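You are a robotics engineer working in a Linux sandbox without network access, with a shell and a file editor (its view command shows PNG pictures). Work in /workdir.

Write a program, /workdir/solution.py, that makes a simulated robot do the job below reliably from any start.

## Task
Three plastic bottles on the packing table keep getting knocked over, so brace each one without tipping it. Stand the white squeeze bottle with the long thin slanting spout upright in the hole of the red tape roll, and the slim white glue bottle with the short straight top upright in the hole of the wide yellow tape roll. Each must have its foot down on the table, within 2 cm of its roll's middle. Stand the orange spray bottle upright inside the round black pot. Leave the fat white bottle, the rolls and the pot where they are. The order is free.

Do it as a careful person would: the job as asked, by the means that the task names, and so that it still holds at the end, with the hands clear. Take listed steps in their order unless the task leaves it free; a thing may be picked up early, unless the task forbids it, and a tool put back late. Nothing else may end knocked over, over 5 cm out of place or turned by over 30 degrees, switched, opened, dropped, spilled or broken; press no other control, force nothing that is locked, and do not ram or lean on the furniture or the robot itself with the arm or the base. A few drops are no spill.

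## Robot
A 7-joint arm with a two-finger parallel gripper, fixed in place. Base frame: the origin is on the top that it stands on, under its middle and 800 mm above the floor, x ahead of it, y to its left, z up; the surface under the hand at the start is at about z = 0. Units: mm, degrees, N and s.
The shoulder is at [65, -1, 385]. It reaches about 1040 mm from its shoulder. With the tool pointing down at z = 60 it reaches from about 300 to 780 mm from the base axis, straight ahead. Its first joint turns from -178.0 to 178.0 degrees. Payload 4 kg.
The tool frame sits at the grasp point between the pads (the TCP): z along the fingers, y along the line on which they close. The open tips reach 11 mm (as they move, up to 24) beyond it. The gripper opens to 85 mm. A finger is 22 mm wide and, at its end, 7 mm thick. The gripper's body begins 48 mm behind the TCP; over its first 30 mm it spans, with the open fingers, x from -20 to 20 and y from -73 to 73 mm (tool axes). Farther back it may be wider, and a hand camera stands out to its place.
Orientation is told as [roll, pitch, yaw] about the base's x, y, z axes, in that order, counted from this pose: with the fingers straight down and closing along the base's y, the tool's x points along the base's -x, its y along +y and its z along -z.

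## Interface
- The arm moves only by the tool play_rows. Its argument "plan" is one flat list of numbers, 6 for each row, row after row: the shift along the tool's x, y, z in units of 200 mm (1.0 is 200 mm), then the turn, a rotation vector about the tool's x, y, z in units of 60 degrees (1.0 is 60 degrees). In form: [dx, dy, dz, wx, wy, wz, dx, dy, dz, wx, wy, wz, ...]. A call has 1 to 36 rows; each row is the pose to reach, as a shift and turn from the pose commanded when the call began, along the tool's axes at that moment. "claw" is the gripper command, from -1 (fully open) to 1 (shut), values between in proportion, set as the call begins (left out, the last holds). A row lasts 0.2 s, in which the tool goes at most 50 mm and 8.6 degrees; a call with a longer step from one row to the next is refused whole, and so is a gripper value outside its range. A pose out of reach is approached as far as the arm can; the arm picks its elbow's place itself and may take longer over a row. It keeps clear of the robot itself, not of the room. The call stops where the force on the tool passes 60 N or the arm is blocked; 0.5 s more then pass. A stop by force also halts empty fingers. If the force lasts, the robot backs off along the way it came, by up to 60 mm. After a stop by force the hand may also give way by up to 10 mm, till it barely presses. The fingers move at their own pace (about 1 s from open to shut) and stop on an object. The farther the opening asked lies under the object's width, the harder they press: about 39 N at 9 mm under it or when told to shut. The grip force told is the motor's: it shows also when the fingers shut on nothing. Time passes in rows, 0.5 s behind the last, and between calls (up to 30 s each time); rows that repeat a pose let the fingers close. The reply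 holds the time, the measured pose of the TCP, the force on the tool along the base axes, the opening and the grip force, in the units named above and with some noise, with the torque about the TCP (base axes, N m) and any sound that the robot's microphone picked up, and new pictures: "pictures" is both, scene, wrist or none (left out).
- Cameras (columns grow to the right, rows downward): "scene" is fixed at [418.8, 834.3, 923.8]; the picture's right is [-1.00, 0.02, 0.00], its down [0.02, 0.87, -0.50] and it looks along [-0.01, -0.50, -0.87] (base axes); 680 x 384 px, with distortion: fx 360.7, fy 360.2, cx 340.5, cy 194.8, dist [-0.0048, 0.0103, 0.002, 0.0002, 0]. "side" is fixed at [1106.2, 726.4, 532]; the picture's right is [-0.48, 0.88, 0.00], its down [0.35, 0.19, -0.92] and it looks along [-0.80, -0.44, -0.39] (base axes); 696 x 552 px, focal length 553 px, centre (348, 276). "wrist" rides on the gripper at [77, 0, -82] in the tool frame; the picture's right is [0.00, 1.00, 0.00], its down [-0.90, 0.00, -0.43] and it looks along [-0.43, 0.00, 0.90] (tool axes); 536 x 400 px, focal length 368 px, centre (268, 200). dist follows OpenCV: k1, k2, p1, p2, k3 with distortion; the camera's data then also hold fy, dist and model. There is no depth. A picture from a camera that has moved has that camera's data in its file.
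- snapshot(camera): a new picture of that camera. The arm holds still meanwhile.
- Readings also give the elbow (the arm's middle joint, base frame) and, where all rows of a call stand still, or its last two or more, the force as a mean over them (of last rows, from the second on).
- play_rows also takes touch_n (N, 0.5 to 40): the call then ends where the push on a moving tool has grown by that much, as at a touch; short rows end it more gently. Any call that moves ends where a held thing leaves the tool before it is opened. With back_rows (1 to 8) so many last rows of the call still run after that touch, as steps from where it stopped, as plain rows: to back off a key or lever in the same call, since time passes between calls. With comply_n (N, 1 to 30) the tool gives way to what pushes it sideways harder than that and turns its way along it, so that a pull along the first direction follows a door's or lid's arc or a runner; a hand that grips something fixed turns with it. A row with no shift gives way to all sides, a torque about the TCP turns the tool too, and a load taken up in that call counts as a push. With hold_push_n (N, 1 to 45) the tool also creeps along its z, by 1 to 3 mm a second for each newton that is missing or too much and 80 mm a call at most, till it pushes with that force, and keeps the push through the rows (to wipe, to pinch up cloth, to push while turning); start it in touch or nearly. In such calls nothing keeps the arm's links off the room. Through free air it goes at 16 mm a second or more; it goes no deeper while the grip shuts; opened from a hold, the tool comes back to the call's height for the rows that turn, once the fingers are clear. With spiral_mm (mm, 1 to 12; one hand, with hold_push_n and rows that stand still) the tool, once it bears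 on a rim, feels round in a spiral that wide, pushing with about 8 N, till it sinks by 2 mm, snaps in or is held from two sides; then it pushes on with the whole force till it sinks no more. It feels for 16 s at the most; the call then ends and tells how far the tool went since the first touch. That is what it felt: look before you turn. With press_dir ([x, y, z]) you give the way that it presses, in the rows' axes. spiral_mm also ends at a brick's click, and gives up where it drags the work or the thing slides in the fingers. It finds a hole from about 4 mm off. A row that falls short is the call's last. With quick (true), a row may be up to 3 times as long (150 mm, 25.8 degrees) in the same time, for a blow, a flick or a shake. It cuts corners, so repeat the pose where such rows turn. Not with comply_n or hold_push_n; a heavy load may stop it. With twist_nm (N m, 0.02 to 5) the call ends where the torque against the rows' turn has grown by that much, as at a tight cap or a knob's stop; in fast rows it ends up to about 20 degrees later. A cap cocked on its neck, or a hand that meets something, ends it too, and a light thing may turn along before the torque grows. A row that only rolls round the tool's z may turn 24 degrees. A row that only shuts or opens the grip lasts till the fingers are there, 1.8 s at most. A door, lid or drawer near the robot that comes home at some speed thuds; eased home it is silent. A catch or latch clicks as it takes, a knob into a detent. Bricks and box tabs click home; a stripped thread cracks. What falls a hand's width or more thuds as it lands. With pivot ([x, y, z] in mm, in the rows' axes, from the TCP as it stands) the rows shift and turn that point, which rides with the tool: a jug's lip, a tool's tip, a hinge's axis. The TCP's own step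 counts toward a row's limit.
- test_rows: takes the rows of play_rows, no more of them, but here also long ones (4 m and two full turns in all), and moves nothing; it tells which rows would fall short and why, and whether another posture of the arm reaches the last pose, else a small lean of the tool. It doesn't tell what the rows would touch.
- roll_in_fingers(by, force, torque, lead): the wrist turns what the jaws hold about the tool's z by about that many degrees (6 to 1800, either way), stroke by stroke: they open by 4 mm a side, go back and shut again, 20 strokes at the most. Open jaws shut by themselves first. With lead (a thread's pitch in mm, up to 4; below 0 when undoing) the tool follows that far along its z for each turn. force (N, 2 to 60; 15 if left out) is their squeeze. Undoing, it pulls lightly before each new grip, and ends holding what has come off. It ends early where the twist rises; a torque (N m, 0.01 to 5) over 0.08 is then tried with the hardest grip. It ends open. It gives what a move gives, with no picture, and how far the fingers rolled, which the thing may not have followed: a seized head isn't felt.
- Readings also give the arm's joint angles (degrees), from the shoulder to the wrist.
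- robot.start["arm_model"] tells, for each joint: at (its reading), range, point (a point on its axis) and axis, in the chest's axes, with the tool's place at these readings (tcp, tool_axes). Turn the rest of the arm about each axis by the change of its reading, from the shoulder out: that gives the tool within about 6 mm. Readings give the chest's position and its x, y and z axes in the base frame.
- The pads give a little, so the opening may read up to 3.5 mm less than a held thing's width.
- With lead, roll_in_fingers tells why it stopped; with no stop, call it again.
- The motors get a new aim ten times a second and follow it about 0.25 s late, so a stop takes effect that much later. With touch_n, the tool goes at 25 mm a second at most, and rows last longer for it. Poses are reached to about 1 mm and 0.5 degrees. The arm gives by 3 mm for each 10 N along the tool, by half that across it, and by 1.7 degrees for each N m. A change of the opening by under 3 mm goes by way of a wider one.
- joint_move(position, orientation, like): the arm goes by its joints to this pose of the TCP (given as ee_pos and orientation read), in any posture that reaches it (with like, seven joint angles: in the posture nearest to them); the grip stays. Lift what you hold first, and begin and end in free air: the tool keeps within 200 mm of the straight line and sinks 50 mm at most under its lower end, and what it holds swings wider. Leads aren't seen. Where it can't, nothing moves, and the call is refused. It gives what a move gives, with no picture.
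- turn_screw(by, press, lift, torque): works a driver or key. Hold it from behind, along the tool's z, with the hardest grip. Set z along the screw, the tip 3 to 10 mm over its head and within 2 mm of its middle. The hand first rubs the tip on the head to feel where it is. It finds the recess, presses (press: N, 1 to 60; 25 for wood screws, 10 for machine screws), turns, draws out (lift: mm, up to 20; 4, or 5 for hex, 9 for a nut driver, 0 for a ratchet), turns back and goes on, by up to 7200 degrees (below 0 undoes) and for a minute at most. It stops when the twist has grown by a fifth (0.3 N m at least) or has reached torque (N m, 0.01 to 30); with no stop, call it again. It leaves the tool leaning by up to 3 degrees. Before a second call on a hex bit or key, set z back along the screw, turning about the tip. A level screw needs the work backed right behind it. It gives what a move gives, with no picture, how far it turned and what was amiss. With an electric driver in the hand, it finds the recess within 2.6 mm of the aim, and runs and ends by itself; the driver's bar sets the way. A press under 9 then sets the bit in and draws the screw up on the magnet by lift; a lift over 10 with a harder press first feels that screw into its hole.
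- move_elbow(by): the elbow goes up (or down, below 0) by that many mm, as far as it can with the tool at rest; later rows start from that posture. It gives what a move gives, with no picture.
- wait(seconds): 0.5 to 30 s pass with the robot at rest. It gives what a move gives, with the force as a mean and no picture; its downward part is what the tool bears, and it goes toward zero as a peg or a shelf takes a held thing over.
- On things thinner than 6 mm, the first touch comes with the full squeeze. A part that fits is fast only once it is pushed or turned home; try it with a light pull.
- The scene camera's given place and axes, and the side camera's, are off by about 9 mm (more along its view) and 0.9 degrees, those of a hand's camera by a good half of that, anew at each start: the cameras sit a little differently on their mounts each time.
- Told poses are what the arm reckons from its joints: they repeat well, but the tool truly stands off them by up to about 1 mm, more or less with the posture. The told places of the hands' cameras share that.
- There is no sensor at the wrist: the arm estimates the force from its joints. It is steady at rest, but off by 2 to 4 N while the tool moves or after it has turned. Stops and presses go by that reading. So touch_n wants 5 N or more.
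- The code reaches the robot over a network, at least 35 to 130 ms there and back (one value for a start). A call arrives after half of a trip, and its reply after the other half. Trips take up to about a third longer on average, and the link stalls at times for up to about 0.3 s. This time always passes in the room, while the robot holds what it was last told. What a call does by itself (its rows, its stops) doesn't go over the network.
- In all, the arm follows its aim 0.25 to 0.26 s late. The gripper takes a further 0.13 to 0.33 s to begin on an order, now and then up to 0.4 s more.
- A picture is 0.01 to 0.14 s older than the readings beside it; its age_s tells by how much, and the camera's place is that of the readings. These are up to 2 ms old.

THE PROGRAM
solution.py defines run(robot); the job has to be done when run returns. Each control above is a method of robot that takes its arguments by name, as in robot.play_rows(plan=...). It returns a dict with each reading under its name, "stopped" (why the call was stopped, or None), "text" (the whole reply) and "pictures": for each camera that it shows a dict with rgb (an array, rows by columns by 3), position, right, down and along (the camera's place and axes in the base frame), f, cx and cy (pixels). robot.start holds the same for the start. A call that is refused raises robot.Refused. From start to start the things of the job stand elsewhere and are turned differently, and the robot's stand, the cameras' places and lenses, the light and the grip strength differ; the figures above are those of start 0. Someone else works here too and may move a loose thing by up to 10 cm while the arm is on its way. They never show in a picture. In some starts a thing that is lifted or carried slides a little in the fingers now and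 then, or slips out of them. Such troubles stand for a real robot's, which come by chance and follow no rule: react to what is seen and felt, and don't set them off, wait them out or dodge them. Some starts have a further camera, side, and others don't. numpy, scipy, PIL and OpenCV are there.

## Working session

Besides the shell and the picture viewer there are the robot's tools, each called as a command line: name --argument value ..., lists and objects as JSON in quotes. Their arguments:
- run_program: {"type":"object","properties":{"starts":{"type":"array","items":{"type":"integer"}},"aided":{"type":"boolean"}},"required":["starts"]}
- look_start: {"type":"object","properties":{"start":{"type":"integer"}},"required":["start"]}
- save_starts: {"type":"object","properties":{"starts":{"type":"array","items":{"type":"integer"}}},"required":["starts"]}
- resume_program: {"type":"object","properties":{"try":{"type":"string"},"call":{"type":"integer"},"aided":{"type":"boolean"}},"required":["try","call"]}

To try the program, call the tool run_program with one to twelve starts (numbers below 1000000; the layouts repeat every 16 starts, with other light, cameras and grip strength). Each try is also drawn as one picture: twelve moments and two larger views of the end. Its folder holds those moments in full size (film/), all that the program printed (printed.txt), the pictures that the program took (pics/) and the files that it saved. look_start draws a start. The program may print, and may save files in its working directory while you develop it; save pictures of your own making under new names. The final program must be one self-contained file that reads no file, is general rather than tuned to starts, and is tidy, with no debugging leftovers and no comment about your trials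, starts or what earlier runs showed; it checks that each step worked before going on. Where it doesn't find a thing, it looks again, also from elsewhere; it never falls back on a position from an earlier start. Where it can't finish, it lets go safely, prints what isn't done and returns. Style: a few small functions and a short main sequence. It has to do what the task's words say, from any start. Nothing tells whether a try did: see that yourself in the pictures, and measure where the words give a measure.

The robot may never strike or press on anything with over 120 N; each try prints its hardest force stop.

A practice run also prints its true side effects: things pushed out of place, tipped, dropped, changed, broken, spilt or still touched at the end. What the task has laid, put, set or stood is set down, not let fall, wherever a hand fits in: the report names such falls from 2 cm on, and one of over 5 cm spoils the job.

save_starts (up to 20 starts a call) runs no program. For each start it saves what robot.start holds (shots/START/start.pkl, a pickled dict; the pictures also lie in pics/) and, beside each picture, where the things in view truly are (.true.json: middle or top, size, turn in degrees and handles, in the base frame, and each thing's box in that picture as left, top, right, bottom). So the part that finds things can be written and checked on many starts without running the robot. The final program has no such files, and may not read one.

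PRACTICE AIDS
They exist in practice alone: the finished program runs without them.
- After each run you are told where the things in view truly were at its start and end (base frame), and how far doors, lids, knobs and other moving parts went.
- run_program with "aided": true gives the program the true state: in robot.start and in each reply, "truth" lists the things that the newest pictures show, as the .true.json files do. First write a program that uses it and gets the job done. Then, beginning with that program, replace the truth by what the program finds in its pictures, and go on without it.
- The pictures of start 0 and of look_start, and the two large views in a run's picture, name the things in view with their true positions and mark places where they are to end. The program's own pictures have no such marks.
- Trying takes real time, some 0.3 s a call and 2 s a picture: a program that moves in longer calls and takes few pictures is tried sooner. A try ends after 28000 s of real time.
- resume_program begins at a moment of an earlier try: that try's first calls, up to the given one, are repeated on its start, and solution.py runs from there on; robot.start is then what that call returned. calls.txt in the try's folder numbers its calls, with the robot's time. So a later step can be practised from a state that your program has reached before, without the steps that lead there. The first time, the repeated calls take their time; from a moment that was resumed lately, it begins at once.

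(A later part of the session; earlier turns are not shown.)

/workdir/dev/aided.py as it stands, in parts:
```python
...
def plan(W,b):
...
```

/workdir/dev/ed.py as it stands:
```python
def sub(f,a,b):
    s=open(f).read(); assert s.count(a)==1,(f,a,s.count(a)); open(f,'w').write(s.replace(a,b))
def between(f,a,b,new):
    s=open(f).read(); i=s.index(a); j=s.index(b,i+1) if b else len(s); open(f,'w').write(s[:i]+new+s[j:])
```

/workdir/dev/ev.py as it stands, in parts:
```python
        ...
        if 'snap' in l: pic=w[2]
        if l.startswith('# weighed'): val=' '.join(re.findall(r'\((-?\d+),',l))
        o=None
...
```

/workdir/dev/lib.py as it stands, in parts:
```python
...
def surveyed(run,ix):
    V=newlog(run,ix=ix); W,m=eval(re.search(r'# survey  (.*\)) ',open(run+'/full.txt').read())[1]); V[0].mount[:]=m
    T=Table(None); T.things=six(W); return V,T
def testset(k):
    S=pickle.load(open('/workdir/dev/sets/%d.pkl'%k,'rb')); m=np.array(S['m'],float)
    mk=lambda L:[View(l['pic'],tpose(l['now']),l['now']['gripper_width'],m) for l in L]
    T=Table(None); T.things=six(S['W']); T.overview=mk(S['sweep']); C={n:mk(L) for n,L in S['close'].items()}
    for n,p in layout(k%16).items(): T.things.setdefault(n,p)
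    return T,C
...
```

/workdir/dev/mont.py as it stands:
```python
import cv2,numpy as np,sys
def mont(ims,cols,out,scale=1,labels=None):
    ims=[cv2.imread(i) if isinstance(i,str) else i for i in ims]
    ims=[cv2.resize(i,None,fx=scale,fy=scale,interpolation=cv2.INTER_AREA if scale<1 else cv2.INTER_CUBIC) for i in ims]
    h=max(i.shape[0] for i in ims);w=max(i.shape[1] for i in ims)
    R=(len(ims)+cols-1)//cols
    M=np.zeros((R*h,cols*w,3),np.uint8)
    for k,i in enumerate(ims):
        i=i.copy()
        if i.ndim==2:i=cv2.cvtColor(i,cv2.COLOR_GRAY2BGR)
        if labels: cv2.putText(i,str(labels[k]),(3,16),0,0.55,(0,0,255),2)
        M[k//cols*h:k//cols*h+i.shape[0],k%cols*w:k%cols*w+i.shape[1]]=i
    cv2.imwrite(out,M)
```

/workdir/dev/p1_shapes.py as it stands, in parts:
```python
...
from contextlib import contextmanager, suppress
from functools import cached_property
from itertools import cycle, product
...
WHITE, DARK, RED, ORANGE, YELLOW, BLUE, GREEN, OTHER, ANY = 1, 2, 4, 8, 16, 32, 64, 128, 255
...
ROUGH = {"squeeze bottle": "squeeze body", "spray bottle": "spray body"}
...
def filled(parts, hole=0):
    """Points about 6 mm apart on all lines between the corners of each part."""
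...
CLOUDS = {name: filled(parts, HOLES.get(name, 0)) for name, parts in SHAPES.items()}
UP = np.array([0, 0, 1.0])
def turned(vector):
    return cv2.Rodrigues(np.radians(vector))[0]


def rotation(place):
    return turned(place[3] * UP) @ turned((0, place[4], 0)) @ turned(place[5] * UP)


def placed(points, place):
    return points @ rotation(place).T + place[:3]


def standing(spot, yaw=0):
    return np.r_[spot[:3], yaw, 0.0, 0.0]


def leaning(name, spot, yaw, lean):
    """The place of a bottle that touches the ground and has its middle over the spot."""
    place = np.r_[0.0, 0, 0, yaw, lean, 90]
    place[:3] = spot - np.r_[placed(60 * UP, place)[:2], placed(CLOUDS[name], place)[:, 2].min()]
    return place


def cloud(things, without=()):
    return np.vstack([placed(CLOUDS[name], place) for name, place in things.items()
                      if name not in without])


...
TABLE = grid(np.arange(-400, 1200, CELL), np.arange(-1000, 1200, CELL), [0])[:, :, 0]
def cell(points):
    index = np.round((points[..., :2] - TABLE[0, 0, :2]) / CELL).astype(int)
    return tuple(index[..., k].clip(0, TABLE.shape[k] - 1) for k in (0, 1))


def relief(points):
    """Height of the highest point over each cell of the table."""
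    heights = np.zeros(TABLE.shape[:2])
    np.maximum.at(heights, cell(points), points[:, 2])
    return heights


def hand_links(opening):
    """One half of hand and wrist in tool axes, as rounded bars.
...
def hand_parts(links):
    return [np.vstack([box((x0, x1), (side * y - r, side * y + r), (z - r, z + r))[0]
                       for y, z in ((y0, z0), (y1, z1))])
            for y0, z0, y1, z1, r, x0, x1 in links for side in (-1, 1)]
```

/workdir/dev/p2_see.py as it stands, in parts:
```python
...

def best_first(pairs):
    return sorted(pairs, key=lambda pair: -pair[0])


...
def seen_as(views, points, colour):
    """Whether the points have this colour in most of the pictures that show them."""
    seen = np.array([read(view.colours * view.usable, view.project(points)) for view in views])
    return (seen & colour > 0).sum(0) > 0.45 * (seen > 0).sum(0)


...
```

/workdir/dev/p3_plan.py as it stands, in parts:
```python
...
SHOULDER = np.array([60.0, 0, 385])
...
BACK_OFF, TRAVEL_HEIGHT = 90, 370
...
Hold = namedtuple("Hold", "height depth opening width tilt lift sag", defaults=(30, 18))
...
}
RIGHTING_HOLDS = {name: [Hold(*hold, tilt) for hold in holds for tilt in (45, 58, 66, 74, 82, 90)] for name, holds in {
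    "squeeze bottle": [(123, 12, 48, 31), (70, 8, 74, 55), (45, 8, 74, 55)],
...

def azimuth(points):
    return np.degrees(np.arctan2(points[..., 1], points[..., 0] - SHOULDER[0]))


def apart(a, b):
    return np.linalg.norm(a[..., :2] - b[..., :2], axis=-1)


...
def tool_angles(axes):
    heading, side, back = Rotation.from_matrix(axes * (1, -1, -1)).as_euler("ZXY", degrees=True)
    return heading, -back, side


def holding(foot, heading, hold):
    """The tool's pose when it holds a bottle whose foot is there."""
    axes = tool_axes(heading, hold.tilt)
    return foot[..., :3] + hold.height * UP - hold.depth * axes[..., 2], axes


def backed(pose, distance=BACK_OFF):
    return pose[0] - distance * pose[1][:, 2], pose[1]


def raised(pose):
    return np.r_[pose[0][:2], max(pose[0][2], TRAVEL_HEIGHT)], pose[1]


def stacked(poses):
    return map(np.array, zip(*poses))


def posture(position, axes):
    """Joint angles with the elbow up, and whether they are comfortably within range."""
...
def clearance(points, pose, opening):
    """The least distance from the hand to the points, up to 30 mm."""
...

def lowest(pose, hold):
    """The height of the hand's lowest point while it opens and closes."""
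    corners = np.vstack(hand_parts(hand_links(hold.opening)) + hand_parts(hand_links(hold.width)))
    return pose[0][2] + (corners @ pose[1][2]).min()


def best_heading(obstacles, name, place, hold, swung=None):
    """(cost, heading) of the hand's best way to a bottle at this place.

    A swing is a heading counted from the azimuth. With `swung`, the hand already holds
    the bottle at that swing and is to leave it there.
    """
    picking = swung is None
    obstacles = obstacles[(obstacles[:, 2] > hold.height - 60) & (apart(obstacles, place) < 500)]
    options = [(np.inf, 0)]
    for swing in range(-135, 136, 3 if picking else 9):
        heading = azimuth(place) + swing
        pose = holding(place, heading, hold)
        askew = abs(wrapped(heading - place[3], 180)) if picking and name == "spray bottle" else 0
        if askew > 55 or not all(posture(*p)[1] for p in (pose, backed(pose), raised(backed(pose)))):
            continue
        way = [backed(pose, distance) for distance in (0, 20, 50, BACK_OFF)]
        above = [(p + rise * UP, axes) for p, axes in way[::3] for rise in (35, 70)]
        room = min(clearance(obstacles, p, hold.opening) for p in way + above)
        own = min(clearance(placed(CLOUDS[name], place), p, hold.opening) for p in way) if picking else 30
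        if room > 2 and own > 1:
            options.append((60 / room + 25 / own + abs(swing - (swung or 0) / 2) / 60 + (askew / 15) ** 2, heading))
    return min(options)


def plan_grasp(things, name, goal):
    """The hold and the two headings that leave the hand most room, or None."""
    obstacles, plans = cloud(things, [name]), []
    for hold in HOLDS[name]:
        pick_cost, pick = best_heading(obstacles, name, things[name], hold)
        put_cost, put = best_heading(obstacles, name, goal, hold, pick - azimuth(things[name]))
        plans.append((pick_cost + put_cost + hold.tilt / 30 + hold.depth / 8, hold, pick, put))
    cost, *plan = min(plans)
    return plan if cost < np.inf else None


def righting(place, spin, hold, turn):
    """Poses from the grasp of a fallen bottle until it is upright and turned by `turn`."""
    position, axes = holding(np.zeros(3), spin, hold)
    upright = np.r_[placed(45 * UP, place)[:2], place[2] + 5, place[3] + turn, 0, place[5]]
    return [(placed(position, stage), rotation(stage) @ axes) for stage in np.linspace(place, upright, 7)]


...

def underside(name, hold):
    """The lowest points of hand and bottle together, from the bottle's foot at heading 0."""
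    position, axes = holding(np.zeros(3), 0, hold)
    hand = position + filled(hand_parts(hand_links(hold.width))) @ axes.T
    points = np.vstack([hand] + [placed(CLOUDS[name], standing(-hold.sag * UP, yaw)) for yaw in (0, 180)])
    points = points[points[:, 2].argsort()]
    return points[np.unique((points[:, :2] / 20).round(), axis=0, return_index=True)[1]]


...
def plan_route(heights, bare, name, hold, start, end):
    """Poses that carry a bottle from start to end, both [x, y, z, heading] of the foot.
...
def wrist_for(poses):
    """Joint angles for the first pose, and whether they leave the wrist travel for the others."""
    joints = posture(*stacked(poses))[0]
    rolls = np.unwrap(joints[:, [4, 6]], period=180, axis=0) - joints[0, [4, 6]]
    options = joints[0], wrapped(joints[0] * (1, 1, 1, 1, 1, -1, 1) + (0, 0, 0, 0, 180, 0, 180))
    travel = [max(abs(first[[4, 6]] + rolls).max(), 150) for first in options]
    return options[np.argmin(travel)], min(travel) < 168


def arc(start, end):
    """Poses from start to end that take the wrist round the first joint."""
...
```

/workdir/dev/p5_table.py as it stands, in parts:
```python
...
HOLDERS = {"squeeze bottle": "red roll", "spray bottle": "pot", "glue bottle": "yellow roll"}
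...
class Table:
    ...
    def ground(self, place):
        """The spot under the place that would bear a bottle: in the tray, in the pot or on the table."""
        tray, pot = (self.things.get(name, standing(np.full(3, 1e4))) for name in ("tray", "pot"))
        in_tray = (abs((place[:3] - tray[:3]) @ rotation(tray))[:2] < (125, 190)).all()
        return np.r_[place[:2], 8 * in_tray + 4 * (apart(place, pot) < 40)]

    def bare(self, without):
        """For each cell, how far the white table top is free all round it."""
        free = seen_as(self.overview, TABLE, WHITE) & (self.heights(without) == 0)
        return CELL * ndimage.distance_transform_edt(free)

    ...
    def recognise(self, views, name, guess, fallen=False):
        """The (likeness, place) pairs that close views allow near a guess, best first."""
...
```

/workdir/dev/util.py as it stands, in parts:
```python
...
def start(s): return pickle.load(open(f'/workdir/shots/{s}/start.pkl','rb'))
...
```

```bash
cd /workdir/dev; cat held.sh; grep -n -i "spray" aided.py exp1.py | cut -c1-220 | head; ls ../runs/007_start0 ../runs/009_start0; for r in ../runs/00[4-9]*; do echo -n "$(basename $r):$(cat $r/printed.txt $r/full.txt 2>/dev/null| grep -c 'held thing') "; done
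```

```text
for d in "$@"; do echo; echo "## $d"; python - $d <<'P'
import re,sys
for l in open(sys.argv[1]+'/printed.txt'):
    m=re.match(r'\s+HELD (\w+) (\w+) \[(.*?)\] (\d+) ([\d.]+) (.*)',l)
    if l.startswith('====='): print('\n'+l.split()[1],end=': ')
    elif m: print(m[2],m[3].split()[-1],'t'+m[4],'w'+m[5],m[6][:90] if 'force on the tool changed' not in m[6] and m[6]!='{}' and 'mean' not in m[6] and 'left the' not in m[6] and 'out of reach' not in m[6] else '',end='| ')
    elif 'stopped' in l and 'force on the tool changed' not in l and 'left the' not in l: print('<<',re.sub(r'\[[^\]]*\] F.*?\]','',l.strip())[:230],'>>',end=' ')
    elif l.startswith('TR') and (' wait' in l or 'left' in l or int(l.split()[4])<18): print('('+' '.join(l.split()[1:])+')',end=' ')
    elif 'PERSON' in l or 'ERR' in l or 'refused' in l: print(l[:100])
P
done
aided.py:11: 'spray': lathe((0,41,26),(80,41,26),(142,13.5),(163,13.5))+lathe((163,16.5),(180,16.5))+slab(6,(37,156),(45,156),(46,172),(39,200),(30,200))+slab(11,(44,201),(44,225),(-28,224),(-41,190),(-36,180),(-15,190))
aided.py:37:JOB={'spray':('pot',147,50,4),'glue':('yellow',GLUEZ,GLUEW,0),'wash':('red',126,48,0)}
aided.py:38:DEP={'spray':8,'glue':6 if GLUEZ<100 else 10,'wash':14}
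aided.py:54:                if b=='spray' and own is not None and Rz(W[b][1])[:2,0]@R[:2,2]<-.6*np.sin(np.radians(tilt)): go=min(go,.7)
aided.py:62:NAMES={'wash':'wash bottle','glue':'glue bottle','spray':'small spray bottle','red':'tape roll','yellow':'roll of packing tape','pot':'slop pot','coder':'hand coder'}
aided.py:67:            y=t['yaw']+(180 if k in('wash','spray') else 0)
aided.py:68:            new=np.array(t['centre'][:2]+[t['foot_top_z'][0]])-Rz(y)[:,0]*{'wash':20,'spray':8.5}.get(k,0)
aided.py:95:        b=max(todo,key=lambda b:plans[b][0]+(5 if b=='spray' else 0))
aided.py:109:        r0=a.grip(1-2*({'glue':60,'wash':32,'spray':29}[b]-12)/85)
aided.py:113:        if b=='spray':
../runs/007_start0:
calls.txt
film
film.png
log.pkl
pics
printed.txt
solution.py

../runs/009_start0:
calls.txt
film
film.png
full.txt
log.pkl
pics
printed.txt
solution.py
004_start0:0 004_start1:0 004_start3:0 005_start3:0 006_start0:0 007_start0:3 007_start1:2 007_start2:0 007_start3:0 007_start4:0 007_start5:2 008_start0:0 008_start1:0 008_start10:0 008_start12:0 008_start13:0 008_start14:0 008_start15:0 008_start5:0 008_start6:0 008_start8:0 008_start9:2 009_start0:0 009_start1:2 009_start11:0 009_start12:0 009_start14:0 009_start2:0 009_start3:4 009_start4:0 009_start5:0 009_start7:0 009_start8:0 009_start9:2 
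```

```bash
cd /workdir/dev; for r in 007_start0 007_start1 007_start5 008_start9 009_start3; do echo "## $r"; grep -h "^JOB" ../runs/$r/solution.py; grep -B1 -A1 "held thing\|=====" ../runs/$r/printed.txt | grep "held thing\|=====\|HELD" | cut -c1-220; done; bash held.sh ../runs/009_start3 | cut -c1-1200
```

```text
## 007_start0
JOB={'spray':('pot',147,50,4),'glue':('yellow',GLUEZ,GLUEW,0),'wash':('red',126,48,0)}
===== glue
   HELD glue top [  2.   6. -85.] 0 59.1 {}
move [436. 405. 330.] [656.5, 453.3, 327.8] [42.7, 40.6, 14.5, 99.9, 32.8, -28.5, -33.1] F [-2.9, 2.0, 2.6] w 0.0 22.5 stopped in row 13: the held thing left the tool; the commanded pose is now the measured one 43.9
===== spray
   HELD spray shut [   7.   -8. -153.] 0 29.7 {'mean force': [-1.92, 1.88, 2.65]}
move [599. 183. 213.] [599.5, 182.6, 213.4] [48.1, 54.8, 2.5, 90.8, -112.4, -66.3, 38.1] F [-2.0, 0.9, 4.1] w 0.0 27.4 stopped in row 7: the held thing left the tool; the commanded pose is now the measured one 68.1
   HELD spray up [ 103. -120. -233.] 85 0.0 {'stopped in row 7': 'the held thing left the tool; the commanded pose is now the measured one'}
===== wash
## 007_start1
JOB={'spray':('pot',147,50,4),'glue':('yellow',GLUEZ,GLUEW,0),'wash':('red',126,48,0)}
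===== spray
===== glue
   HELD glue shut [  5.   0. -85.] 0 59.2 {'mean force': [0.53, -0.14, -0.03]}
move [769.  78. 146.] [770.4, 77.6, 151.6] [6.2, 54.7, 0.0, 101.6, -0.1, -28.6, 0.3] F [-0.9, 0.8, 4.3] w 0.0 12.6 stopped in row 8: the held thing left the tool; the commanded pose is now the measured one 82.0
   HELD glue up [  31.    3. -152.] 0 0.0 {'stopped in row 8': 'the held thing left the tool; the commanded pose is now the measured one'}
===== wash
## 007_start5
JOB={'spray':('pot',147,50,4),'glue':('yellow',GLUEZ,GLUEW,0),'wash':('red',126,48,0)}
===== glue
   HELD glue up [   4.    1. -150.] 0 25.6 {}
move [788.  80. 330.] [787.7, 80.5, 163.5] [4.8, 57.5, 2.4, 102.2, 12.0, -40.8, -7.2] F [-1.7, -0.2, 1.7] w 0.0 12.5 stopped in row 3: the held thing left the tool; the commanded pose is now the measured one 37.2
   HELD glue top [   0.   -0. -164.] 0 0.0 {'stopped in row 3': 'the held thing left the tool; the commanded pose is now the measured one'}
===== wash
===== spray
## 008_start9
JOB={'spray':('pot',147,50,4),'glue':('yellow',GLUEZ,GLUEW,0),'wash':('red',126,48,0)}
===== spray
move [837.  57. 218.] [835.8, 56.8, 213.3] [25.8, 70.5, 5.6, 79.1, -64.1, -62.2, 24.6] F [3.1, -0.6, -3.4] w 17.2 0.1 stopped in row 2: the held thing left the tool; the commanded pose is now the measured one 41.5
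   HELD spray slip [ 202.  -51. -228.] 95 17.2 {'stopped in row 2': 'the held thing left the tool; the commanded pose is now the measured one'}
===== glue
===== wash
## 009_start3
JOBS={"squeeze bottle":"red roll","spray bottle":"pot","glue bottle":"yellow roll"}
  over 3.8s False stopped in row 16: the held thing left the tool; the commanded pose is now the measured one w 0.0 ctr [ 157. -175. -241.] tilt 95 yaw -6 z -15.0
  over 6.4s False stopped in row 29: the held thing left the tool; the commanded pose is now the measured one w 47.2 ctr [ -54.   63. -141.] tilt 89 yaw 55 z -10.0

## ../runs/009_start3
```

```bash
cd /workdir/dev; sed 's/# weighed/# possible/' ev.py > ev_old.py; python ev_old.py ../runs/011_start{17,18,19,22,23,27,28} | grep -A2 -B1 "plan (Hold" | grep -v "^--" | cut -c1-190 | head -70
```

```text
(no output)
```

```bash
cd /workdir/dev; python ev_old.py ../runs/011_start{17,18,19,22,23,27,28} | grep -A2 -B1 "plan .*Hold\|^==" | grep -v "^--\|surveyed\|DROP" | cut -c1-170 | head -70
```

```text
== ../runs/011_start17
  345.3 110 SLIP [460.8, 807.1, 343.6]
  1240.0 357 gl [707, 186, 32, 76, 93, 136] v 62 62 62 pic 92 [('glue', [721, 251, 29], 167, 91)]
  1240.0 357 plan glue bottle (Hold(80, 8, 78, 59, 90, 30, 18), ([723.8, 264. , 36. ]), ([ 77. , -2.7, -13.5]), ([62.9, 90. , 0. ]))
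  1292.7 368 park glue bottle None 4.5s
  1337.7 384 REFUSED joint_move
  1507.0 440 plan squeeze bottle None
== ../runs/011_start18
  413.7 127 sq [451, 406, 27, 342, 90, 170] v 57 56 56 pic 37 [('wash', [541, 380, 48], -109, 90)]
  413.7 127 plan squeeze bottle (Hold(123, 12, 48, 31, 90, 30, 18), ([567.4, 365.9, 38.7]), ([-18.5, -0.3,  4.9]), ([-43.6, 90. ,  0. ]))
  467.6 138 park squeeze bottle None 2.8s
  523.9 154 REFUSED joint_move
  2485.1 594 plan glue bottle None
== ../runs/011_start19
  438.8 134 sq [398, 461, 26, 351, 90, 290] v 56 55 53 pic 37 [('wash', [489, 428, 20], 81, 90)]
  438.8 134 plan squeeze bottle (Hold(45, 8, 74, 55, 74, 30, 18), ([444.8, 452.9, 33.8]), ([ -8.7, -16.3,  5. ]), ([-3.7, 74. , 0. ]))
  490.8 145 park squeeze bottle None 4.8s
  1415.5 403 plan spray bottle None
== ../runs/011_start22
  3066.6 769 plan glue bottle None
  3393.0 836 plan glue bottle (Hold(126, 12, 44, 23, 82, 30, 18), ([654.5, 336.8, 39.9]), ([-2.6, -8. , 30.9]), ([88.4, 82. , 0. ]))
  3500.2 866 gl [526, 348, 27, -2, 89, 319] v 56 55 54 pic 229 [('glue', [591, 344, 30], -89, 89)]
  3500.2 866 plan glue bottle None
== ../runs/011_start23
  267.5 81 REFUSED joint_move
  429.6 127 plan squeeze bottle None
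  542.2 148 plan squeeze bottle (Hold(123, 12, 48, 31, 74, 30, 18), ([385.5, 368.9, 69.9]), ([ 11.8, 10. , -36.6]), ([-41.6, 74. ,  0. ]))
  684.6 178 sq [278, 320, 27, 22, 90, 223] v 57 57 56 pic 50 [('wash', [370, 343, 41], 112, 90)]
  684.6 178 plan squeeze bottle (Hold(123, 12, 48, 31, 90, 30, 18), ([389.6, 372.5, 38.4]), ([ 22. ,  0.5, -31.6]), ([-39.3, 90. ,  0. ]))
  749.4 190 park squeeze bottle None 2.2s
  1096.2 306 gl [679, 228, 34, 324, 94, 241] v 61 61 60 pic 80 [('glue', [732, 190, 29], 50, 91)]
  1096.2 306 plan glue bottle (Hold(50, 8, 78, 59, 82, 30, 18), ([719.5, 196.6, 37.8]), ([-36.7, -11.8, 15.9]), ([70.4, 82. , 0. ]))
  1150.5 317 park glue bottle None 4.5s
== ../runs/011_start27
  469.1 139 sq [350, 546, 26, 329, 89, 307] v 48 48 48 pic 37 [('wash', [422, 482, 20], 59, 90)]
  469.1 139 plan squeeze bottle (Hold(123, 12, 48, 31, 82, 30, 18), ([455.7, 479.8, 39.1]), ([-31.2, -7.2,  7.4]), ([-23.9, 82. ,  0. ]))
  522.6 150 park squeeze bottle None 2.7s
  791.7 233 sp [145, 384, 7, 56, 33, 85] v 40 37 37 pic 58 [('smal', [172, 435, 102], -35, 42)]
  791.7 233 plan spray bottle (Hold(206, 6, 70, 23, 45, 30, 18), ([213.6, 477.4, 183.2]), ([139.8, 41.7, 33.2]), ([140.8, 45. ,  0. ]))
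  831.3 237 not there
  870.9 253 plan spray bottle (Hold(148, 12, 44, 27, 74, 30, 18), ([194.2, 441.8, 138.7]), ([91.3, 40.9, 23.2]), ([-171.7,  74. ,  0. ]))
  929.7 265 park spray bottle None 2.0s
  2285.1 582 plan glue bottle None
== ../runs/011_start28
  263.3 81 REFUSED joint_move
  413.5 128 sq [154, 339, 25, 343, 89, 210] v 54 54 51 pic 37 [('wash', [242, 300, 45], 73, 90)]
  413.5 128 plan squeeze bottle (Hold(45, 8, 74, 55, 74, 30, 18), ([199.4, 325.1, 33.7]), ([-17.1, -15.2,  0.3]), ([-46.8, 74. ,  0. ]))
  465.6 136 REFUSED play_rows
  519.6 153 sq [389, 444, 22, 109, 88, 299] v 46 40 38 pic 44 [('wash', [376, 536, 20], -161, 90)]
  2005.9 508 plan squeeze bottle None
  2203.0 548 plan squeeze bottle (Hold(123, 12, 48, 31, 82, 30, 18), ([343.6, 558.8, 38.9]), ([108.8, -6.3, -19.2]), ([120.2, 82. ,  0. ]))
  2260.1 559 park squeeze bottle None 2.7s
  2313.2 578 SLIP [661.1, 238.0, 230.9]
```

```bash
cd /workdir/dev; export OMP_NUM_THREADS=1 OPENBLAS_NUM_THREADS=1; python - <<'E'
from ed import *
f='p3_plan.py'
between(f,'RIGHTING_HOLDS','\n\ndef azimuth','''# Height, depth, opening and width of the holds on a bottle that has fallen.
FALLEN_HOLDS = {
    "squeeze bottle": [(123, 14, 48, 31), (123, 16, 40, 31), (70, 8, 74, 55), (45, 8, 74, 55), (146, 17, 22, 5)],
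    "glue bottle": [(127, 14, 44, 23), (127, 16, 34, 23), (80, 8, 78, 59), (50, 8, 78, 59), (25, 8, 78, 59)],
    "spray bottle": [(148, 14, 44, 27), (148, 16, 36, 27), (206, 6, 70, 23)],
}
''')
between(f,'def lowest','def best_heading','''def lowest(pose, hold):
    """The height of the hand's lowest point while it opens and closes."""
    return pose[0][2] + min((hand_cloud(width) @ pose[1][2]).min() for width in (hold.opening, hold.width))


def way_in(pose):
    return [raised(backed(pose)), backed(pose), pose]


def room(points, pose, hold, rises=(35, 70)):
    """The open hand's clearance from the points on its way to the pose, and above that way."""
    way = [backed(pose, distance) for distance in (0, 20, 50, BACK_OFF)]
    above = [(position + rise * UP, axes) for position, axes in way[::3] for rise in rises]
    return min(clearance(points, step, hold.opening) for step in way + above)


''')
between(f,'        if askew > 55 or','\n\ndef plan_grasp','''        if askew <= 55 and posture(*stacked(way_in(pose)))[1].all():
            others = room(obstacles, pose, hold)
            own = room(placed(CLOUDS[name], place), pose, hold, ()) if picking else 30
            awkward = abs(swing - (swung or 0) / 2) / 60 + (askew / 15) ** 2
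            options += [(60 / others + 25 / own + awkward, heading)] if others > 2 and own > 1 else []
    return min(options)
''')
between(f,'def righting','def underside','''def plan_parking(things, bare, name, hold, start):
    """(cost, poses) that take a bottle, gripped at `start`, over all things to a bare spot."""
    obstacles = cloud(things, [name])
    heights = ndimage.maximum_filter(relief(obstacles), 5)
    bottle = (placed(CLOUDS[name][::5], things[name]) - start[0]) @ start[1]
    load = np.vstack([bottle, hand_cloud(hold.width)[::9]])
    spots = TABLE[::6, ::6][((bare > 60) & (abs(apart(TABLE, SHOULDER) - 540) < 180))[::6, ::6]]
    options = [(np.inf, None)]
    for spot, swing in product(spots[apart(spots, start[0]).argsort()[:20]], range(-120, 121, 30)):
        end = holding(spot, azimuth(spot) + swing, hold)
        if bare[cell(end[0] + bottle @ end[1].T)].min() < 25:
            continue
        positions, axes = stacked([start, *arc(start, end)])
        points = positions[:, None] + load @ axes.transpose(0, 2, 1)
        lift = ndimage.maximum_filter((heights[cell(points)] - points[..., 2]).max(1).clip(0), 5) + 25
        way = [start, *zip(positions + np.outer(lift, UP), axes), end]
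        joints, reachable = posture(*stacked(way + way_in(end)))
        if reachable.all() and wrist_for(way_in(start) + way)[1]:
            length = np.linalg.norm(np.diff(positions, axis=0), axis=1).sum()
            cost = length / 150 + lift.max() / 80 + np.ptp(joints[:, 6]) / 120 + 30 / joints[:, 5].min()
            if cost < options[-1][0]:
                options.append(min(options[-1], (cost + 60 / (room(obstacles, end, hold) + 0.1), way), key=first))
    return options[-1]


def fallen_grasps(things, name, floor):
    """(cost, hold, pose) of the ways to grip a fallen bottle."""
    place, obstacles = things[name], cloud(things, [name])
    obstacles = obstacles[apart(obstacles, place) < 500]
    for size, tilt, spin in product(FALLEN_HOLDS[name], (45, 58, 66, 74, 82, 90, 105, 120, 135), range(0, 360, 10)):
        hold = Hold(*size, tilt)
        position, axes = holding(np.zeros(3), spin, hold)
        pose = placed(position, place), rotation(place) @ axes
        if pose[1][2, 2] > -0.3 or hold.height > 200 and spin % 180:
            continue
        under = lowest(pose, hold) - floor
        if under > 3 and posture(*stacked(way_in(pose)))[1].all():
            others, own = room(obstacles, pose, hold), room(placed(CLOUDS[name], place), pose, hold, ())
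            if others > 1 and own > 1:
                yield 60 / others + 15 / own + 15 / under + 30 / hold.width + tilt / 15 + 8 * abs(pose[1][2, 1]), hold, pose


def plan_righting(things, bare, name, floor):
    """The hold and the poses that stand a fallen bottle up, else lay it in easy reach; or None."""
    plans = []
    for cost, hold, pose in sorted(fallen_grasps(things, name, floor), key=first):
        stands = hold.tilt <= 90 and lowest(holding(np.zeros(3), 0, hold), hold) > 8
        final = hold if stands else hold._replace(height=30, tilt=hold.tilt - 90)
        if sum(plan[1] == stands for plan in plans) < 8:
            more, way = plan_parking(things, bare, name, final, pose)
            plans.append((cost + more + 25 * (not stands), stands, hold, way))
    cost, _, *plan = min(plans + [(np.inf, False)], key=first)
    return plan if cost < 200 else None


''')
sub(f,'''    travel = [max(abs(first[[4, 6]] + rolls).max(), 150) for first in options]''','''    travel = [max(abs(option[[4, 6]] + rolls).max(), 150) for option in options]''')
sub('p1_shapes.py','import cached_property','import cache, cached_property')
open('p1_shapes.py','a').write('''@cache
def hand_cloud(opening):
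    return filled(hand_parts(hand_links(opening)))


''')
sub(f,'filled(hand_parts(hand_links(hold.width)))','hand_cloud(hold.width)')
sub('p2_see.py','''def best_first(pairs):
    return sorted(pairs, key=lambda pair: -pair[0])
''','''def first(items):
    return items[0]


def best_first(pairs):
    return sorted(pairs, key=first, reverse=True)
''')
E
tail -8 p1_shapes.py; python --version
cat > t23.py <<'E'
from lib import *
CASES=[(16,'sq',[509,434,23,317,89,224]),(17,'sq',[566,870,35,302,89,106]),(18,'sp',[602,142,36,-5,96,263]),(18,'gl',[938,84,35,296,94,0]),(19,'sp',[363,130,31,211,96,93]),(22,'gl',[528,349,30,-2,90,0]),(27,'gl',[773,104,31,45,92,0]),(28,'sq',[389,444,22,109,88,299]),(27,'sp',[145,384,7,56,33,85])]
def tell(T,n):
    t=time.time(); p=T.things[n]; fl=T.ground(placed(60*UP,p))[2]; r=plan_righting(T.things,T.bare(n),n,fl); t=time.time()-t
    if not r: return 'NONE grasps %d %.0fs'%(len(list(fallen_grasps(T.things,n,fl))),t),r
    h,w=r; return '%s grasp %s end %s %s zmax %.0f bend %.0f %.0fs'%(tuple(h[:5]),np.round(tool_angles(w[0][1])),w[-1][0].round(),np.round(tool_angles(w[-1][1])),max(x[0][2] for x in w),posture(*stacked(w))[0][:,5].min(),t),r
if __name__=='__main__':
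  print(len(hand_cloud(30)),{n:len(c) for n,c in CLOUDS.items()})
  for k,n,p in CASES:
    T,C=testset(k); n=[m for m in HOLDERS if m[:2]==n][0]; T.things[n]=np.array(p,float)
    print(k,n[:2],p,tell(T,n)[0],flush=True)
E
python t23.py
```

```text
            for y0, z0, y1, z1, r, x0, x1 in links for side in (-1, 1)]


@cache
def hand_cloud(opening):
    return filled(hand_parts(hand_links(opening)))


Python 3.13.15
6887 {'squeeze bottle': 1557, 'glue bottle': 1749, 'spray bottle': 2513, 'squeeze body': 1538, 'spray body': 2130, 'fat bottle': 5014, 'red roll': 1032, 'yellow roll': 1428, 'pot': 1488, 'coder': 1322, 'tray': 4216, 'stand': 9505}
16 sq [509, 434, 23, 317, 89, 224] NONE grasps 0 4s
17 sq [566, 870, 35, 302, 89, 106] NONE grasps 0 1s
18 sp [602, 142, 36, -5, 96, 263] (148, 16, 36, 27, 105) grasp [-5.  9.  3.] end [439. 384.  45.] [-75.  15.   0.] zmax 144 bend 44 2s
18 gl [938, 84, 35, 296, 94, 0] NONE grasps 0 0s
19 sp [363, 130, 31, 211, 96, 93] NONE grasps 0 0s
22 gl [528, 349, 30, -2, 90, 0] (127, 14, 44, 23, 90) grasp [-2. -0. 10.] end [609. 209. 127.] [-40.  90.   0.] zmax 248 bend 41 15s
27 gl [773, 104, 31, 45, 92, 0] (25, 8, 78, 59, 120) grasp [45. 28.  0.] end [738.  76.  37.] [67. 30.  0.] zmax 100 bend 31 3s
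28 sq [389, 444, 22, 109, 88, 299] (70, 8, 74, 55, 90) grasp [109.   2. -11.] end [677.  73.  70.] [67. 90.  0.] zmax 253 bend 26 8s
27 sp [145, 384, 7, 56, 33, 85] (206, 6, 70, 23, 45) grasp [140.  42.  33.] end [324. 558. 210.] [155.  45.   0.] zmax 332 bend 82 5s
```

```bash
cd /workdir/dev; export OMP_NUM_THREADS=1 OPENBLAS_NUM_THREADS=1; cat > t24.py <<'E'
from t23 import *
from scipy.spatial import cKDTree
out=[]
for k in map(int,sys.argv[1:]):
    T,C=testset(k); W=T.things; rng=np.random.default_rng(k)
    green=seen_as(T.overview,TABLE,GREEN)
    for n,h in HOLDERS.items():
        goal=W[h][:3]; hold,pick,put=plan_grasp(W,n,goal); tree=cKDTree(cloud(W,[n]))
        r=plan_route(T.heights(n),T.bare(n)>50,n,hold,np.r_[W[n][:3],pick],np.r_[goal,put])
        def free(p): c=placed(CLOUDS[n],p); return tree.query(c,distance_upper_bound=10)[0].min()>3.5 and green[cell(c)].mean()<.2
        for j in range(3):
            while True:
                s=r[rng.integers(len(r))][0]; y=rng.uniform(0,360); s=s+turned(y*UP)[:,0]*rng.uniform(60,130)
                p=leaning(ROUGH.get(n,n),T.ground(s),y,90); p[5]=rng.choice([90,270]) if n[:2]=='sp' else rng.uniform(66,294)
                if free(p): break
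            if n[:2]!='sp':
                d=standing(turned(y*UP)[:,1]*rng.choice([-2,2]))
                for i in range(rng.integers(0,60)):
                    if free(p+d): p=p+d
            W[n]=p; s,_=tell(T,n); print(k,n[:2],p.round().astype(int).tolist(),s,flush=True)
        W[n]=standing(goal,0)
E
(python t24.py 16 17 18 19 22 > a.txt &  python t24.py 23 27 28 100 110 > b.txt; wait); cat a.txt b.txt | tr -s ' ' | sed 's/\. / /g; s/\.\]/]/g; s/,//g'
```

```text
16 sq [326 514 28 155 90 145] (70 8 74 55 58) grasp [155 -32 5] end [326 497 74] [153 58 0] zmax 139 bend 62 8s
16 sq [222 463 28 100 90 134] (45 8 74 55 74) grasp [100 -16 -6] end [737 73 47] [67 74 0] zmax 247 bend 42 9s
16 sq [331 538 28 126 90 219] (123 14 48 31 82) grasp [126 -8 -11] end [735 67 125] [67 82 0] zmax 304 bend 52 7s
16 sp [501 216 26 357 90 90] (148 14 44 27 90) grasp [-3 -0 10] end [733 8 148] [62 90 0] zmax 191 bend 26 5s
16 sp [525 156 26 291 90 90] (148 16 36 27 74) grasp [-69 -16 -0] end [672 33 152] [-58 74 0] zmax 227 bend 44 5s
16 sp [464 219 26 307 90 270] (148 14 44 27 74) grasp [-53 -16 -10] end [673 31 152] [-58 74 0] zmax 268 bend 51 5s
16 gl [654 244 30 355 90 183] (80 8 78 59 90) grasp [-5 -0 23] end [738 192 80] [76 90 0] zmax 118 bend 35 5s
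16 gl [749 251 30 117 90 174] (25 8 78 59 105) grasp [117 15 -16] end [740 198 38] [76 15 0] zmax 159 bend 46 9s
16 gl [716 160 30 224 90 174] (80 8 78 59 45) grasp [-136 -45 -6] end [680 26 86] [-88 45 0] zmax 123 bend 30 8s
17 sq [354 679 28 293 90 112] (70 8 74 55 58) grasp [-67 -32 2] end [314 503 74] [-27 58 0] zmax 146 bend 34 9s
17 sq [483 808 36 4 90 148] NONE grasps 0 0s
17 sq [369 669 28 326 90 125] (146 17 22 5 74) grasp [-34 -16 35] end [424 561 151] [-4 74 0] zmax 237 bend 23 8s
17 sp [364 136 26 337 90 270] (148 14 44 27 74) grasp [-23 -16 -10] end [ 617 -147 152] [-76 74 0] zmax 194 bend 41 6s
17 sp [385 120 26 315 90 90] (148 16 36 27 74) grasp [-45 -16 -0] end [ 616 -145 152] [-76 74 0] zmax 194 bend 34 5s
17 sp [507 97 26 243 90 90] (148 16 36 27 74) grasp [-117 -16 -0] end [ 557 -145 152] [-78 74 0] zmax 194 bend 16 6s
17 gl [534 211 30 162 90 127] NONE grasps 0 9s
17 gl [741 149 30 271 90 105] (80 8 78 59 58) grasp [-89 -32 5] end [735 145 84] [-48 58 0] zmax 122 bend 53 10s
17 gl [752 106 30 147 90 154] (25 8 78 59 58) grasp [147 -32 4] end [622 133 29] [104 58 0] zmax 72 bend 35 16s
18 sq [454 284 28 171 90 137] (70 8 74 55 58) grasp [171 -32 -3] end [445 436 74] [139 58 0] zmax 248 bend 21 10s
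18 sq [404 433 28 266 90 209] (123 14 48 31 90) grasp [-94 -0 19] end [552 -52 123] [55 90 0] zmax 324 bend 11 13s
18 sq [380 548 28 119 90 260] (123 14 48 31 82) grasp [119 -8 -20] end [366 560 125] [ 0 82 0] zmax 269 bend 28 9s
18 sp [817 160 26 262 90 90] (148 14 44 27 74) grasp [-98 -16 10] end [ 678 -207 152] [-80 74 0] zmax 194 bend 50 4s
18 sp [351 386 26 69 90 90] (148 16 36 27 90) grasp [69 -0 -0] end [364 560 148] [ 0 90 0] zmax 305 bend 28 5s
18 sp [684 140 26 19 90 90] (148 14 44 27 120) grasp [19 30 20] end [ 495 -105 42] [47 30 0] zmax 198 bend 30 1s
18 gl [588 165 30 271 90 145] (127 14 44 23 45) grasp [-89 -45 -5] end [680 30 137] [-88 45 0] zmax 230 bend 60 9s
18 gl [658 175 30 87 90 281] (25 8 78 59 105) grasp [87 15 1] end [680 78 38] [97 15 0] zmax 243 bend 44 12s
18 gl [760 91 30 235 90 159] (80 8 78 59 45) grasp [-125 -45 -1] end [680 26 86] [-88 45 0] zmax 122 bend 40 9s
19 sq [356 492 28 333 90 80] (45 8 74 55 58) grasp [-27 -32 -0] end [314 384 49] [-34 58 0] zmax 162 bend 50 12s
19 sq [453 572 28 259 90 189] (123 14 48 31 82) grasp [-101 -8 -1] end [426 502 125] [-7 82 0] zmax 215 bend 30 12s
19 sq [361 593 28 158 90 182] (123 14 48 31 66) grasp [158 -24 -8] end [212 436 129] [162 66 0] zmax 217 bend 56 6s
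19 sp [817 371 26 23 90 270] NONE grasps 0 0s
19 sp [818 394 26 23 90 90] NONE grasps 0 0s
19 sp [636 292 26 314 90 270] (148 16 36 27 90) grasp [-46 -0 10] end [670 93 148] [-53 90 0] zmax 276 bend 43 4s
19 gl [675 181 30 266 90 168] (80 8 78 59 45) grasp [-94 -45 -2] end [679 86 86] [-83 45 0] zmax 123 bend 57 10s
19 gl [772 176 30 353 90 228] (25 8 78 59 105) grasp [-7 15 -2] end [738 200 38] [-14 15 0] zmax 63 bend 39 5s
19 gl [848 124 30 90 90 108] (80 8 78 59 90) grasp [ 90 -0 -22] end [738 192 80] [76 90 0] zmax 118 bend 44 11s
22 sq [375 660 36 44 90 209] NONE grasps 0 2s
22 sq [446 701 36 15 90 180] NONE grasps 0 1s
22 sq [440 694 36 4 90 224] (146 17 22 5 90) grasp [ 4 -0 54] end [561 303 146] [93 90 0] zmax 302 bend 44 2s
22 sp [755 373 26 10 90 90] NONE grasps 0 0s
22 sp [551 304 26 358 90 270] (148 14 44 27 105) grasp [ -2 15 -10] end [678 317 44] [57 15 0] zmax 69 bend 38 3s
22 sp [674 325 26 340 90 270] (148 14 44 27 120) grasp [-20 30 -0] end [618 207 42] [-70 30 0] zmax 189 bend 44 2s
22 gl [564 146 30 284 90 109] (80 8 78 59 45) grasp [-76 -45 -1] end [617 84 86] [-52 45 0] zmax 123 bend 40 13s
22 gl [617 239 30 216 90 175] (50 8 78 59 74) grasp [-144 -16 -5] end [615 86 52] [-52 74 0] zmax 241 bend 15 11s
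22 gl [812 150 30 262 90 205] (80 8 78 59 45) grasp [-98 -45 15] end [737 85 86] [-53 45 0] zmax 122 bend 50 9s
23 sq [322 598 28 181 90 96] (123 14 48 31 58) grasp [-179 -32 -4] end [152 438 130] [170 58 -0] zmax 210 bend 45 6s
23 sq [322 476 28 318 90 237] (70 8 74 55 45) grasp [-42 -45 -3] end [375 443 76] [-36 45 0] zmax 138 bend 52 11s
23 sq [445 701 36 7 90 208] NONE grasps 0 1s
23 sp [716 250 26 7 90 270] (148 14 44 27 120) grasp [ 7 30 -0] end [313 381 42] [-4 30 0] zmax 179 bend 30 1s
23 sp [656 277 26 309 90 270] (148 16 36 27 90) grasp [-51 -0 10] end [732 6 148] [62 90 0] zmax 207 bend 15 2s
23 sp [690 172 26 290 90 90] (148 14 44 27 74) grasp [-70 -16 10] end [733 31 152] [-58 74 0] zmax 194 bend 50 4s
23 gl [567 109 30 308 90 79] (50 8 78 59 66) grasp [-52 -24 -1] end [736 26 53] [-58 66 0] zmax 90 bend 44 9s
23 gl [617 124 30 303 90 293] (50 8 78 59 66) grasp [-57 -24 3] end [736 26 53] [-58 66 0] zmax 92 bend 45 8s
23 gl [617 187 30 31 90 132] (80 8 78 59 90) grasp [31 -0 -8] end [678 192 80] [78 90 0] zmax 118 bend 26 5s
27 sq [402 535 28 106 90 158] (70 8 74 55 90) grasp [106 -0 -22] end [737 73 70] [67 90 0] zmax 293 bend 35 8s
27 sq [331 500 28 124 90 203] (45 8 74 55 66) grasp [124 -24 -7] end [313 559 48] [ 5 66 0] zmax 109 bend 25 10s
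27 sq [399 560 28 126 90 75] (123 14 48 31 82) grasp [126 -8 -15] end [366 560 125] [ 0 82 0] zmax 280 bend 24 7s
27 sp [497 282 26 326 90 90] (148 14 44 27 74) grasp [-34 -16 10] end [732 91 152] [-53 74 0] zmax 227 bend 44 5s
27 sp [273 309 26 186 90 270] (148 16 36 27 120) grasp [-174 30 -30] end [505 314 44] [126 30 0] zmax 267 bend 38 2s
27 sp [220 275 26 201 90 270] NONE grasps 0 1s
27 gl [691 151 30 17 90 116] (25 8 78 59 105) grasp [17 15 -4] end [738 80 38] [ 7 15 0] zmax 110 bend 27 4s
27 gl [732 31 30 241 90 73] (80 8 78 59 45) grasp [-119 -45 3] end [680 26 86] [-88 45 0] zmax 122 bend 45 8s
27 gl [599 85 30 128 90 201] (127 16 34 23 66) grasp [128 -24 21] end [561 5 134] [92 66 0] zmax 294 bend 63 17s
28 sq [226 345 28 319 90 73] (45 8 74 55 74) grasp [-41 -16 3] end [ 437 -167 47] [67 74 0] zmax 278 bend 16 11s
28 sq [254 460 28 294 90 285] (146 17 22 5 82) grasp [-66 -8 15] end [670 93 148] [-53 82 -0] zmax 305 bend 7 9s
28 sq [462 595 36 24 90 285] NONE grasps 0 3s
28 sp [688 257 26 358 90 270] (148 14 44 27 120) grasp [ -2 30 -10] end [734 23 42] [-28 30 0] zmax 199 bend 20 1s
28 sp [850 311 26 353 90 270] NONE grasps 0 0s
28 sp [756 259 26 18 90 270] (148 14 44 27 135) grasp [18 45 -0] end [732 15 40] [32 45 0] zmax 196 bend 7 0s
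28 gl [703 170 30 339 90 222] (80 8 78 59 90) grasp [-21 -0 22] end [737 132 80] [72 90 0] zmax 116 bend 31 8s
28 gl [681 175 30 37 90 74] (25 8 78 59 90) grasp [37 -0 -6] end [680 200 38] [18 -0 0] zmax 63 bend 54 5s
28 gl [649 171 30 321 90 103] (50 8 78 59 74) grasp [-39 -16 13] end [737 73 52] [67 74 0] zmax 90 bend 28 13s
100 sq [332 417 28 215 90 76] (70 8 74 55 66) grasp [-145 -24 6] end [207 438 73] [162 66 0] zmax 113 bend 16 11s
100 sq [294 429 28 215 90 274] (70 8 74 55 66) grasp [-145 -24 4] end [207 438 73] [162 66 0] zmax 109 bend 13 10s
100 sq [274 425 28 181 90 179] (123 14 48 31 66) grasp [-179 -24 -1] end [212 436 129] [162 66 0] zmax 169 bend 28 9s
100 sp [484 186 26 310 90 270] (148 16 36 27 74) grasp [-50 -16 -0] end [672 33 152] [-58 74 0] zmax 223 bend 43 5s
100 sp [580 149 26 225 90 270] NONE grasps 0 1s
100 sp [487 187 26 236 90 90] (148 16 36 27 66) grasp [-124 -24 -10] end [561 -25 155] [-95 66 0] zmax 326 bend 26 4s
100 gl [593 183 30 344 90 181] (80 8 78 59 90) grasp [-16 -0 1] end [738 192 80] [76 90 0] zmax 118 bend 18 10s
100 gl [740 214 30 239 90 197] (80 8 78 59 45) grasp [-121 -45 -3] end [680 26 86] [-88 45 0] zmax 122 bend 38 7s
100 gl [755 318 30 321 90 273] (127 14 44 23 90) grasp [-39 -0 33] end [737 186 127] [76 90 0] zmax 167 bend 28 6s
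110 sq [527 36 28 86 90 82] (70 8 74 55 45) grasp [ 86 -45 2] end [562 135 76] [106 45 0] zmax 150 bend 50 5s
110 sq [597 18 28 138 90 258] (70 8 74 55 90) grasp [138 -0 -2] end [ 432 -461 70] [10 90 0] zmax 206 bend 25 7s
110 sq [668 60 28 167 90 255] (123 14 48 31 90) grasp [167 -0 5] end [ 609 -229 123] [39 90 0] zmax 229 bend 33 8s
110 sp [870 -313 26 320 90 90] NONE grasps 0 0s
110 sp [486 -31 26 266 90 90] (148 16 36 27 74) grasp [-94 -16 -10] end [ 445 -446 152] [-110 74 0] zmax 264 bend 49 4s
110 sp [823 -326 26 247 90 90] (148 14 44 27 90) grasp [-113 -0 30] end [ 668 -347 148] [31 90 0] zmax 193 bend 18 1s
110 gl [587 -566 30 202 90 178] (80 8 78 59 45) grasp [-158 -45 8] end [ 502 -515 86] [-110 45 0] zmax 123 bend 52 7s
110 gl [696 -525 30 15 90 90] (25 8 78 59 135) grasp [ 15 45 -10] end [ 494 -521 36] [10 45 0] zmax 61 bend 46 1s
110 gl [649 -436 30 343 90 191] (25 8 78 59 105) grasp [-17 15 1] end [ 678 -340 38] [ 1 15 0] zmax 63 bend 39 3s
```

```bash
cd /workdir/dev; J(){ awk -v a=$2 -v b=$3 '$1>=a && $1<=b && ($2=="play"||$2=="join"||$2=="REFUSED")' ../runs/$1/full.txt | sed -E 's/\.[0-9]//g; s/,//g' | cut -c1-130; }; J 011_start18 128 141; J 011_start23 179 193;  J 011_start28 129 138;  J 011_start27 254 268; grep -h REFUSED ../runs/011*/full.txt | sed 's/.*\] //' | cut -c1-150| sort | uniq -c | sort -rn | head -5; awk '$2=="play" && $17>3 && $17<9' ../runs/01*/full.txt | wc -l
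```

```text
129 play 446 [565 360 370] [27 44 -15 48 7 84 -57] [-2 0 -3] 85 0 
130 play 449 [566 357 128] [26 56 -13 70 10 51 -58] [-2 -0 -2] 48 0 
132 play 451 [568 366 38] [28 65 -12 69 12 42 -60] [-1 0 -2] 48 0 
133 play 453 [567 366 38] [28 65 -12 69 12 42 -60] [0 0 -2] 30 26 
134 play 456 [484 399 156] [87 96 50 45 24 90 -122] [-1 1 -2] 30 26 
135 play 463 [310 168 163] [119 88 41 111 18 57 -145] [-1 0 -1] 30 27 
136 play 464 [311 166 152] [119 90 40 109 17 58 -147] [-2 0 -0] 30 26 
137 play 466 [311 166 124] [119 93 39 107 16 58 -148] [1 -0 -2] 30 27 stopped in row 5: the force on the tool changed by as much a
138 play 467 [311 168 124] [119 93 39 106 16 58 -148] [-0 0 0] 30 27 stopped in row 2: the force on the tool changed by as much as
139 play 469 [311 168 124] [119 93 39 106 16 58 -148] [-0 1 0] 48 0 
140 play 471 [242 226 124] [123 90 36 95 13 74 -145] [0 0 -0] 48 0 
141 play 473 [241 224 369] [130 60 51 111 29 81 -134] [0 1 -3] 48 0 
180 play 717 [367 202 368] [67 11 -1 120 51 64 -124] [-2 -5 0] 85 0 
181 join 732 [371 415 370] [64 46 -5 50 -153 -105 135] [-3 -7 0] 85 0 
182 play 734 [370 417 114] [64 63 -4 66 -152 -76 122] [-1 -6 0] 48 0 
184 play 736 [390 372 38] [60 67 -3 73 -150 -64 120] [-2 -6 0] 48 0 
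185 play 737 [390 372 38] [60 67 -3 73 -150 -64 120] [-2 -7 0] 29 38 
186 play 741 [310 344 155] [107 86 33 76 -150 -86 37] [-0 -2 -3] 29 37 
187 play 745 [347 404 162] [113 85 37 85 -138 -69 33] [-1 -3 -3] 29 37 
188 play 746 [349 403 152] [112 87 37 84 -138 -69 32] [-1 -3 -3] 29 38 
189 play 748 [349 404 126] [112 90 36 81 -139 -70 32] [1 -0 0] 29 37 stopped in row 5: the force on the tool changed by as much as
190 play 749 [349 404 126] [112 90 36 80 -139 -70 31] [-1 -0 -0] 29 37 stopped in row 2: the force on the tool changed by as much 
191 play 750 [349 404 126] [111 89 36 81 -139 -69 32] [-0 -0 -0] 47 0 
192 play 752 [263 432 126] [116 89 32 72 -143 -81 35] [0 0 0] 47 0 
193 play 754 [263 434 369] [121 61 40 87 -134 -84 49] [0 1 -1] 47 0 
130 play 446 [221 317 370] [58 12 9 102 -16 72 -60] [0 8 0] 85 0 
131 play 449 [222 318 120] [51 38 0 120 -30 30 -39] [0 7 0] 74 0 
133 play 451 [198 325 34] [48 52 -7 120 -36 14 -34] [0 9 1] 74 0 
134 play 452 [198 324 34] [48 52 -7 120 -36 14 -34] [0 8 1] 55 24 
135 play 455 [192 331 77] [126 97 61 73 -16 88 -120] [3 6 0] 55 24 
136 play 465 [287 497 189] [99 126 94 135 -20 -117 -113] [2 6 -3] 55 24 
137 REFUSED play_rows 0 [99 126 94 135 -20 -117 -113] row 1 steps farther than a row can; nothing moved
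138 play 467 [287 497 189] [99 126 94 135 -20 -117 -113] [2 7 -1] 74 0 
255 play 902 [295 295 369] [91 3 23 116 27 51 -78] [2 -1 -2] 85 0 
256 join 909 [222 383 370] [35 11 1 120 121 -56 -94] [2 0 1] 85 0 
257 play 910 [223 382 200] [32 36 -3 130 93 -42 -51] [2 -0 1] 43 0 
259 play 913 [193 442 138] [40 48 -7 127 72 -39 -36] [2 -0 2] 43 0 
260 play 915 [193 442 138] [40 48 -7 127 72 -39 -36] [3 -0 2] 28 35 
261 play 918 [169 393 172] [42 73 -10 68 148 -99 -28] [-4 2 0] 28 35 
262 play 925 [207 232 184] [2 61 0 122 128 -71 3] [-2 1 1] 28 35 
263 play 926 [207 231 181] [1 62 0 122 128 -71 4] [-1 1 0] 28 36 
264 play 928 [207 231 152] [1 67 0 120 128 -69 6] [0 -0 -4] 28 35 stopped in row 5: the force on the tool changed by as much as wa
265 play 929 [207 231 152] [1 67 0 120 128 -69 6] [-0 0 -4] 28 35 stopped in row 2: the force on the tool changed by as much as wa
266 play 930 [207 231 152] [1 67 0 120 128 -69 6] [0 -0 -0] 44 0 
267 play 932 [264 166 176] [-4 63 5 111 138 -81 -0] [-2 -0 -1] 44 0 
268 play 934 [264 166 370] [-4 35 5 113 140 -99 -17] [-2 0 -1] 44 0 
     20 it found no way there; nothing moved
      1 row 1 steps farther than a row can; nothing moved
6
```

```bash
cd /workdir/dev; export OMP_NUM_THREADS=1 OPENBLAS_NUM_THREADS=1; grep -A12 "snap 76 " ../runs/011_start28/full.txt | grep "snap\|#" | cut -c1-170; cat > t19.py <<'E'
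from lib import *
V,T=surveyed('../runs/011_start28',set(range(9))|{76,77,78,79}); T.overview=V[:9]; V=V[9:]
print({k[:3]:v[:2] for k,v in T.things.items()})
print([(round(100*v),p.round()) for v,p in T.recognise(V,'spray bottle',standing((765,188,0)))[:2]])
mont([v.picture['rgb'][...,::-1] for v in V[:2]],2,'../v/t19.png',0.8)
E
python t19.py
```

```text
278 snap 76 [('smal', [765.0, 188.0, 112.0], 55.0, 0)]
281 snap 77 [('smal', [765.0, 188.0, 112.0], 55.0, 0)]
# possible spray bottle [(8, [737, 249, 0, 72, 0, 0])] 0.0s
284 snap 78 [('smal', [765.0, 188.0, 112.0], 55.0, 0)]
287 snap 79 [('smal', [765.0, 188.0, 112.0], 55.0, 0)]
# possible spray bottle [(11, [774, 193, 35, 310, -11, 282]), (9, [771, 190, 35, 314, -11, 270]), (8, [777, 196, 35, -4, -11, 258])] 0.0s
# inspect spray bottle (False, []) 47.5s
{'sta': array([0., 0.]), 'red': array([265.1, 200.8]), 'yel': array([543.6, 200.1]), 'pot': array([383.4, 405.1]), 'spr': array([859.5, 357.5]), 'glu': array([751.7, 158.4]), 'fat': array([543.3, 545.7]), 'tra': array([618.3, 542. ]), 'squ': array([507.7, 637.2]), 'cod': array([441.7, 108.6])}
[]
```

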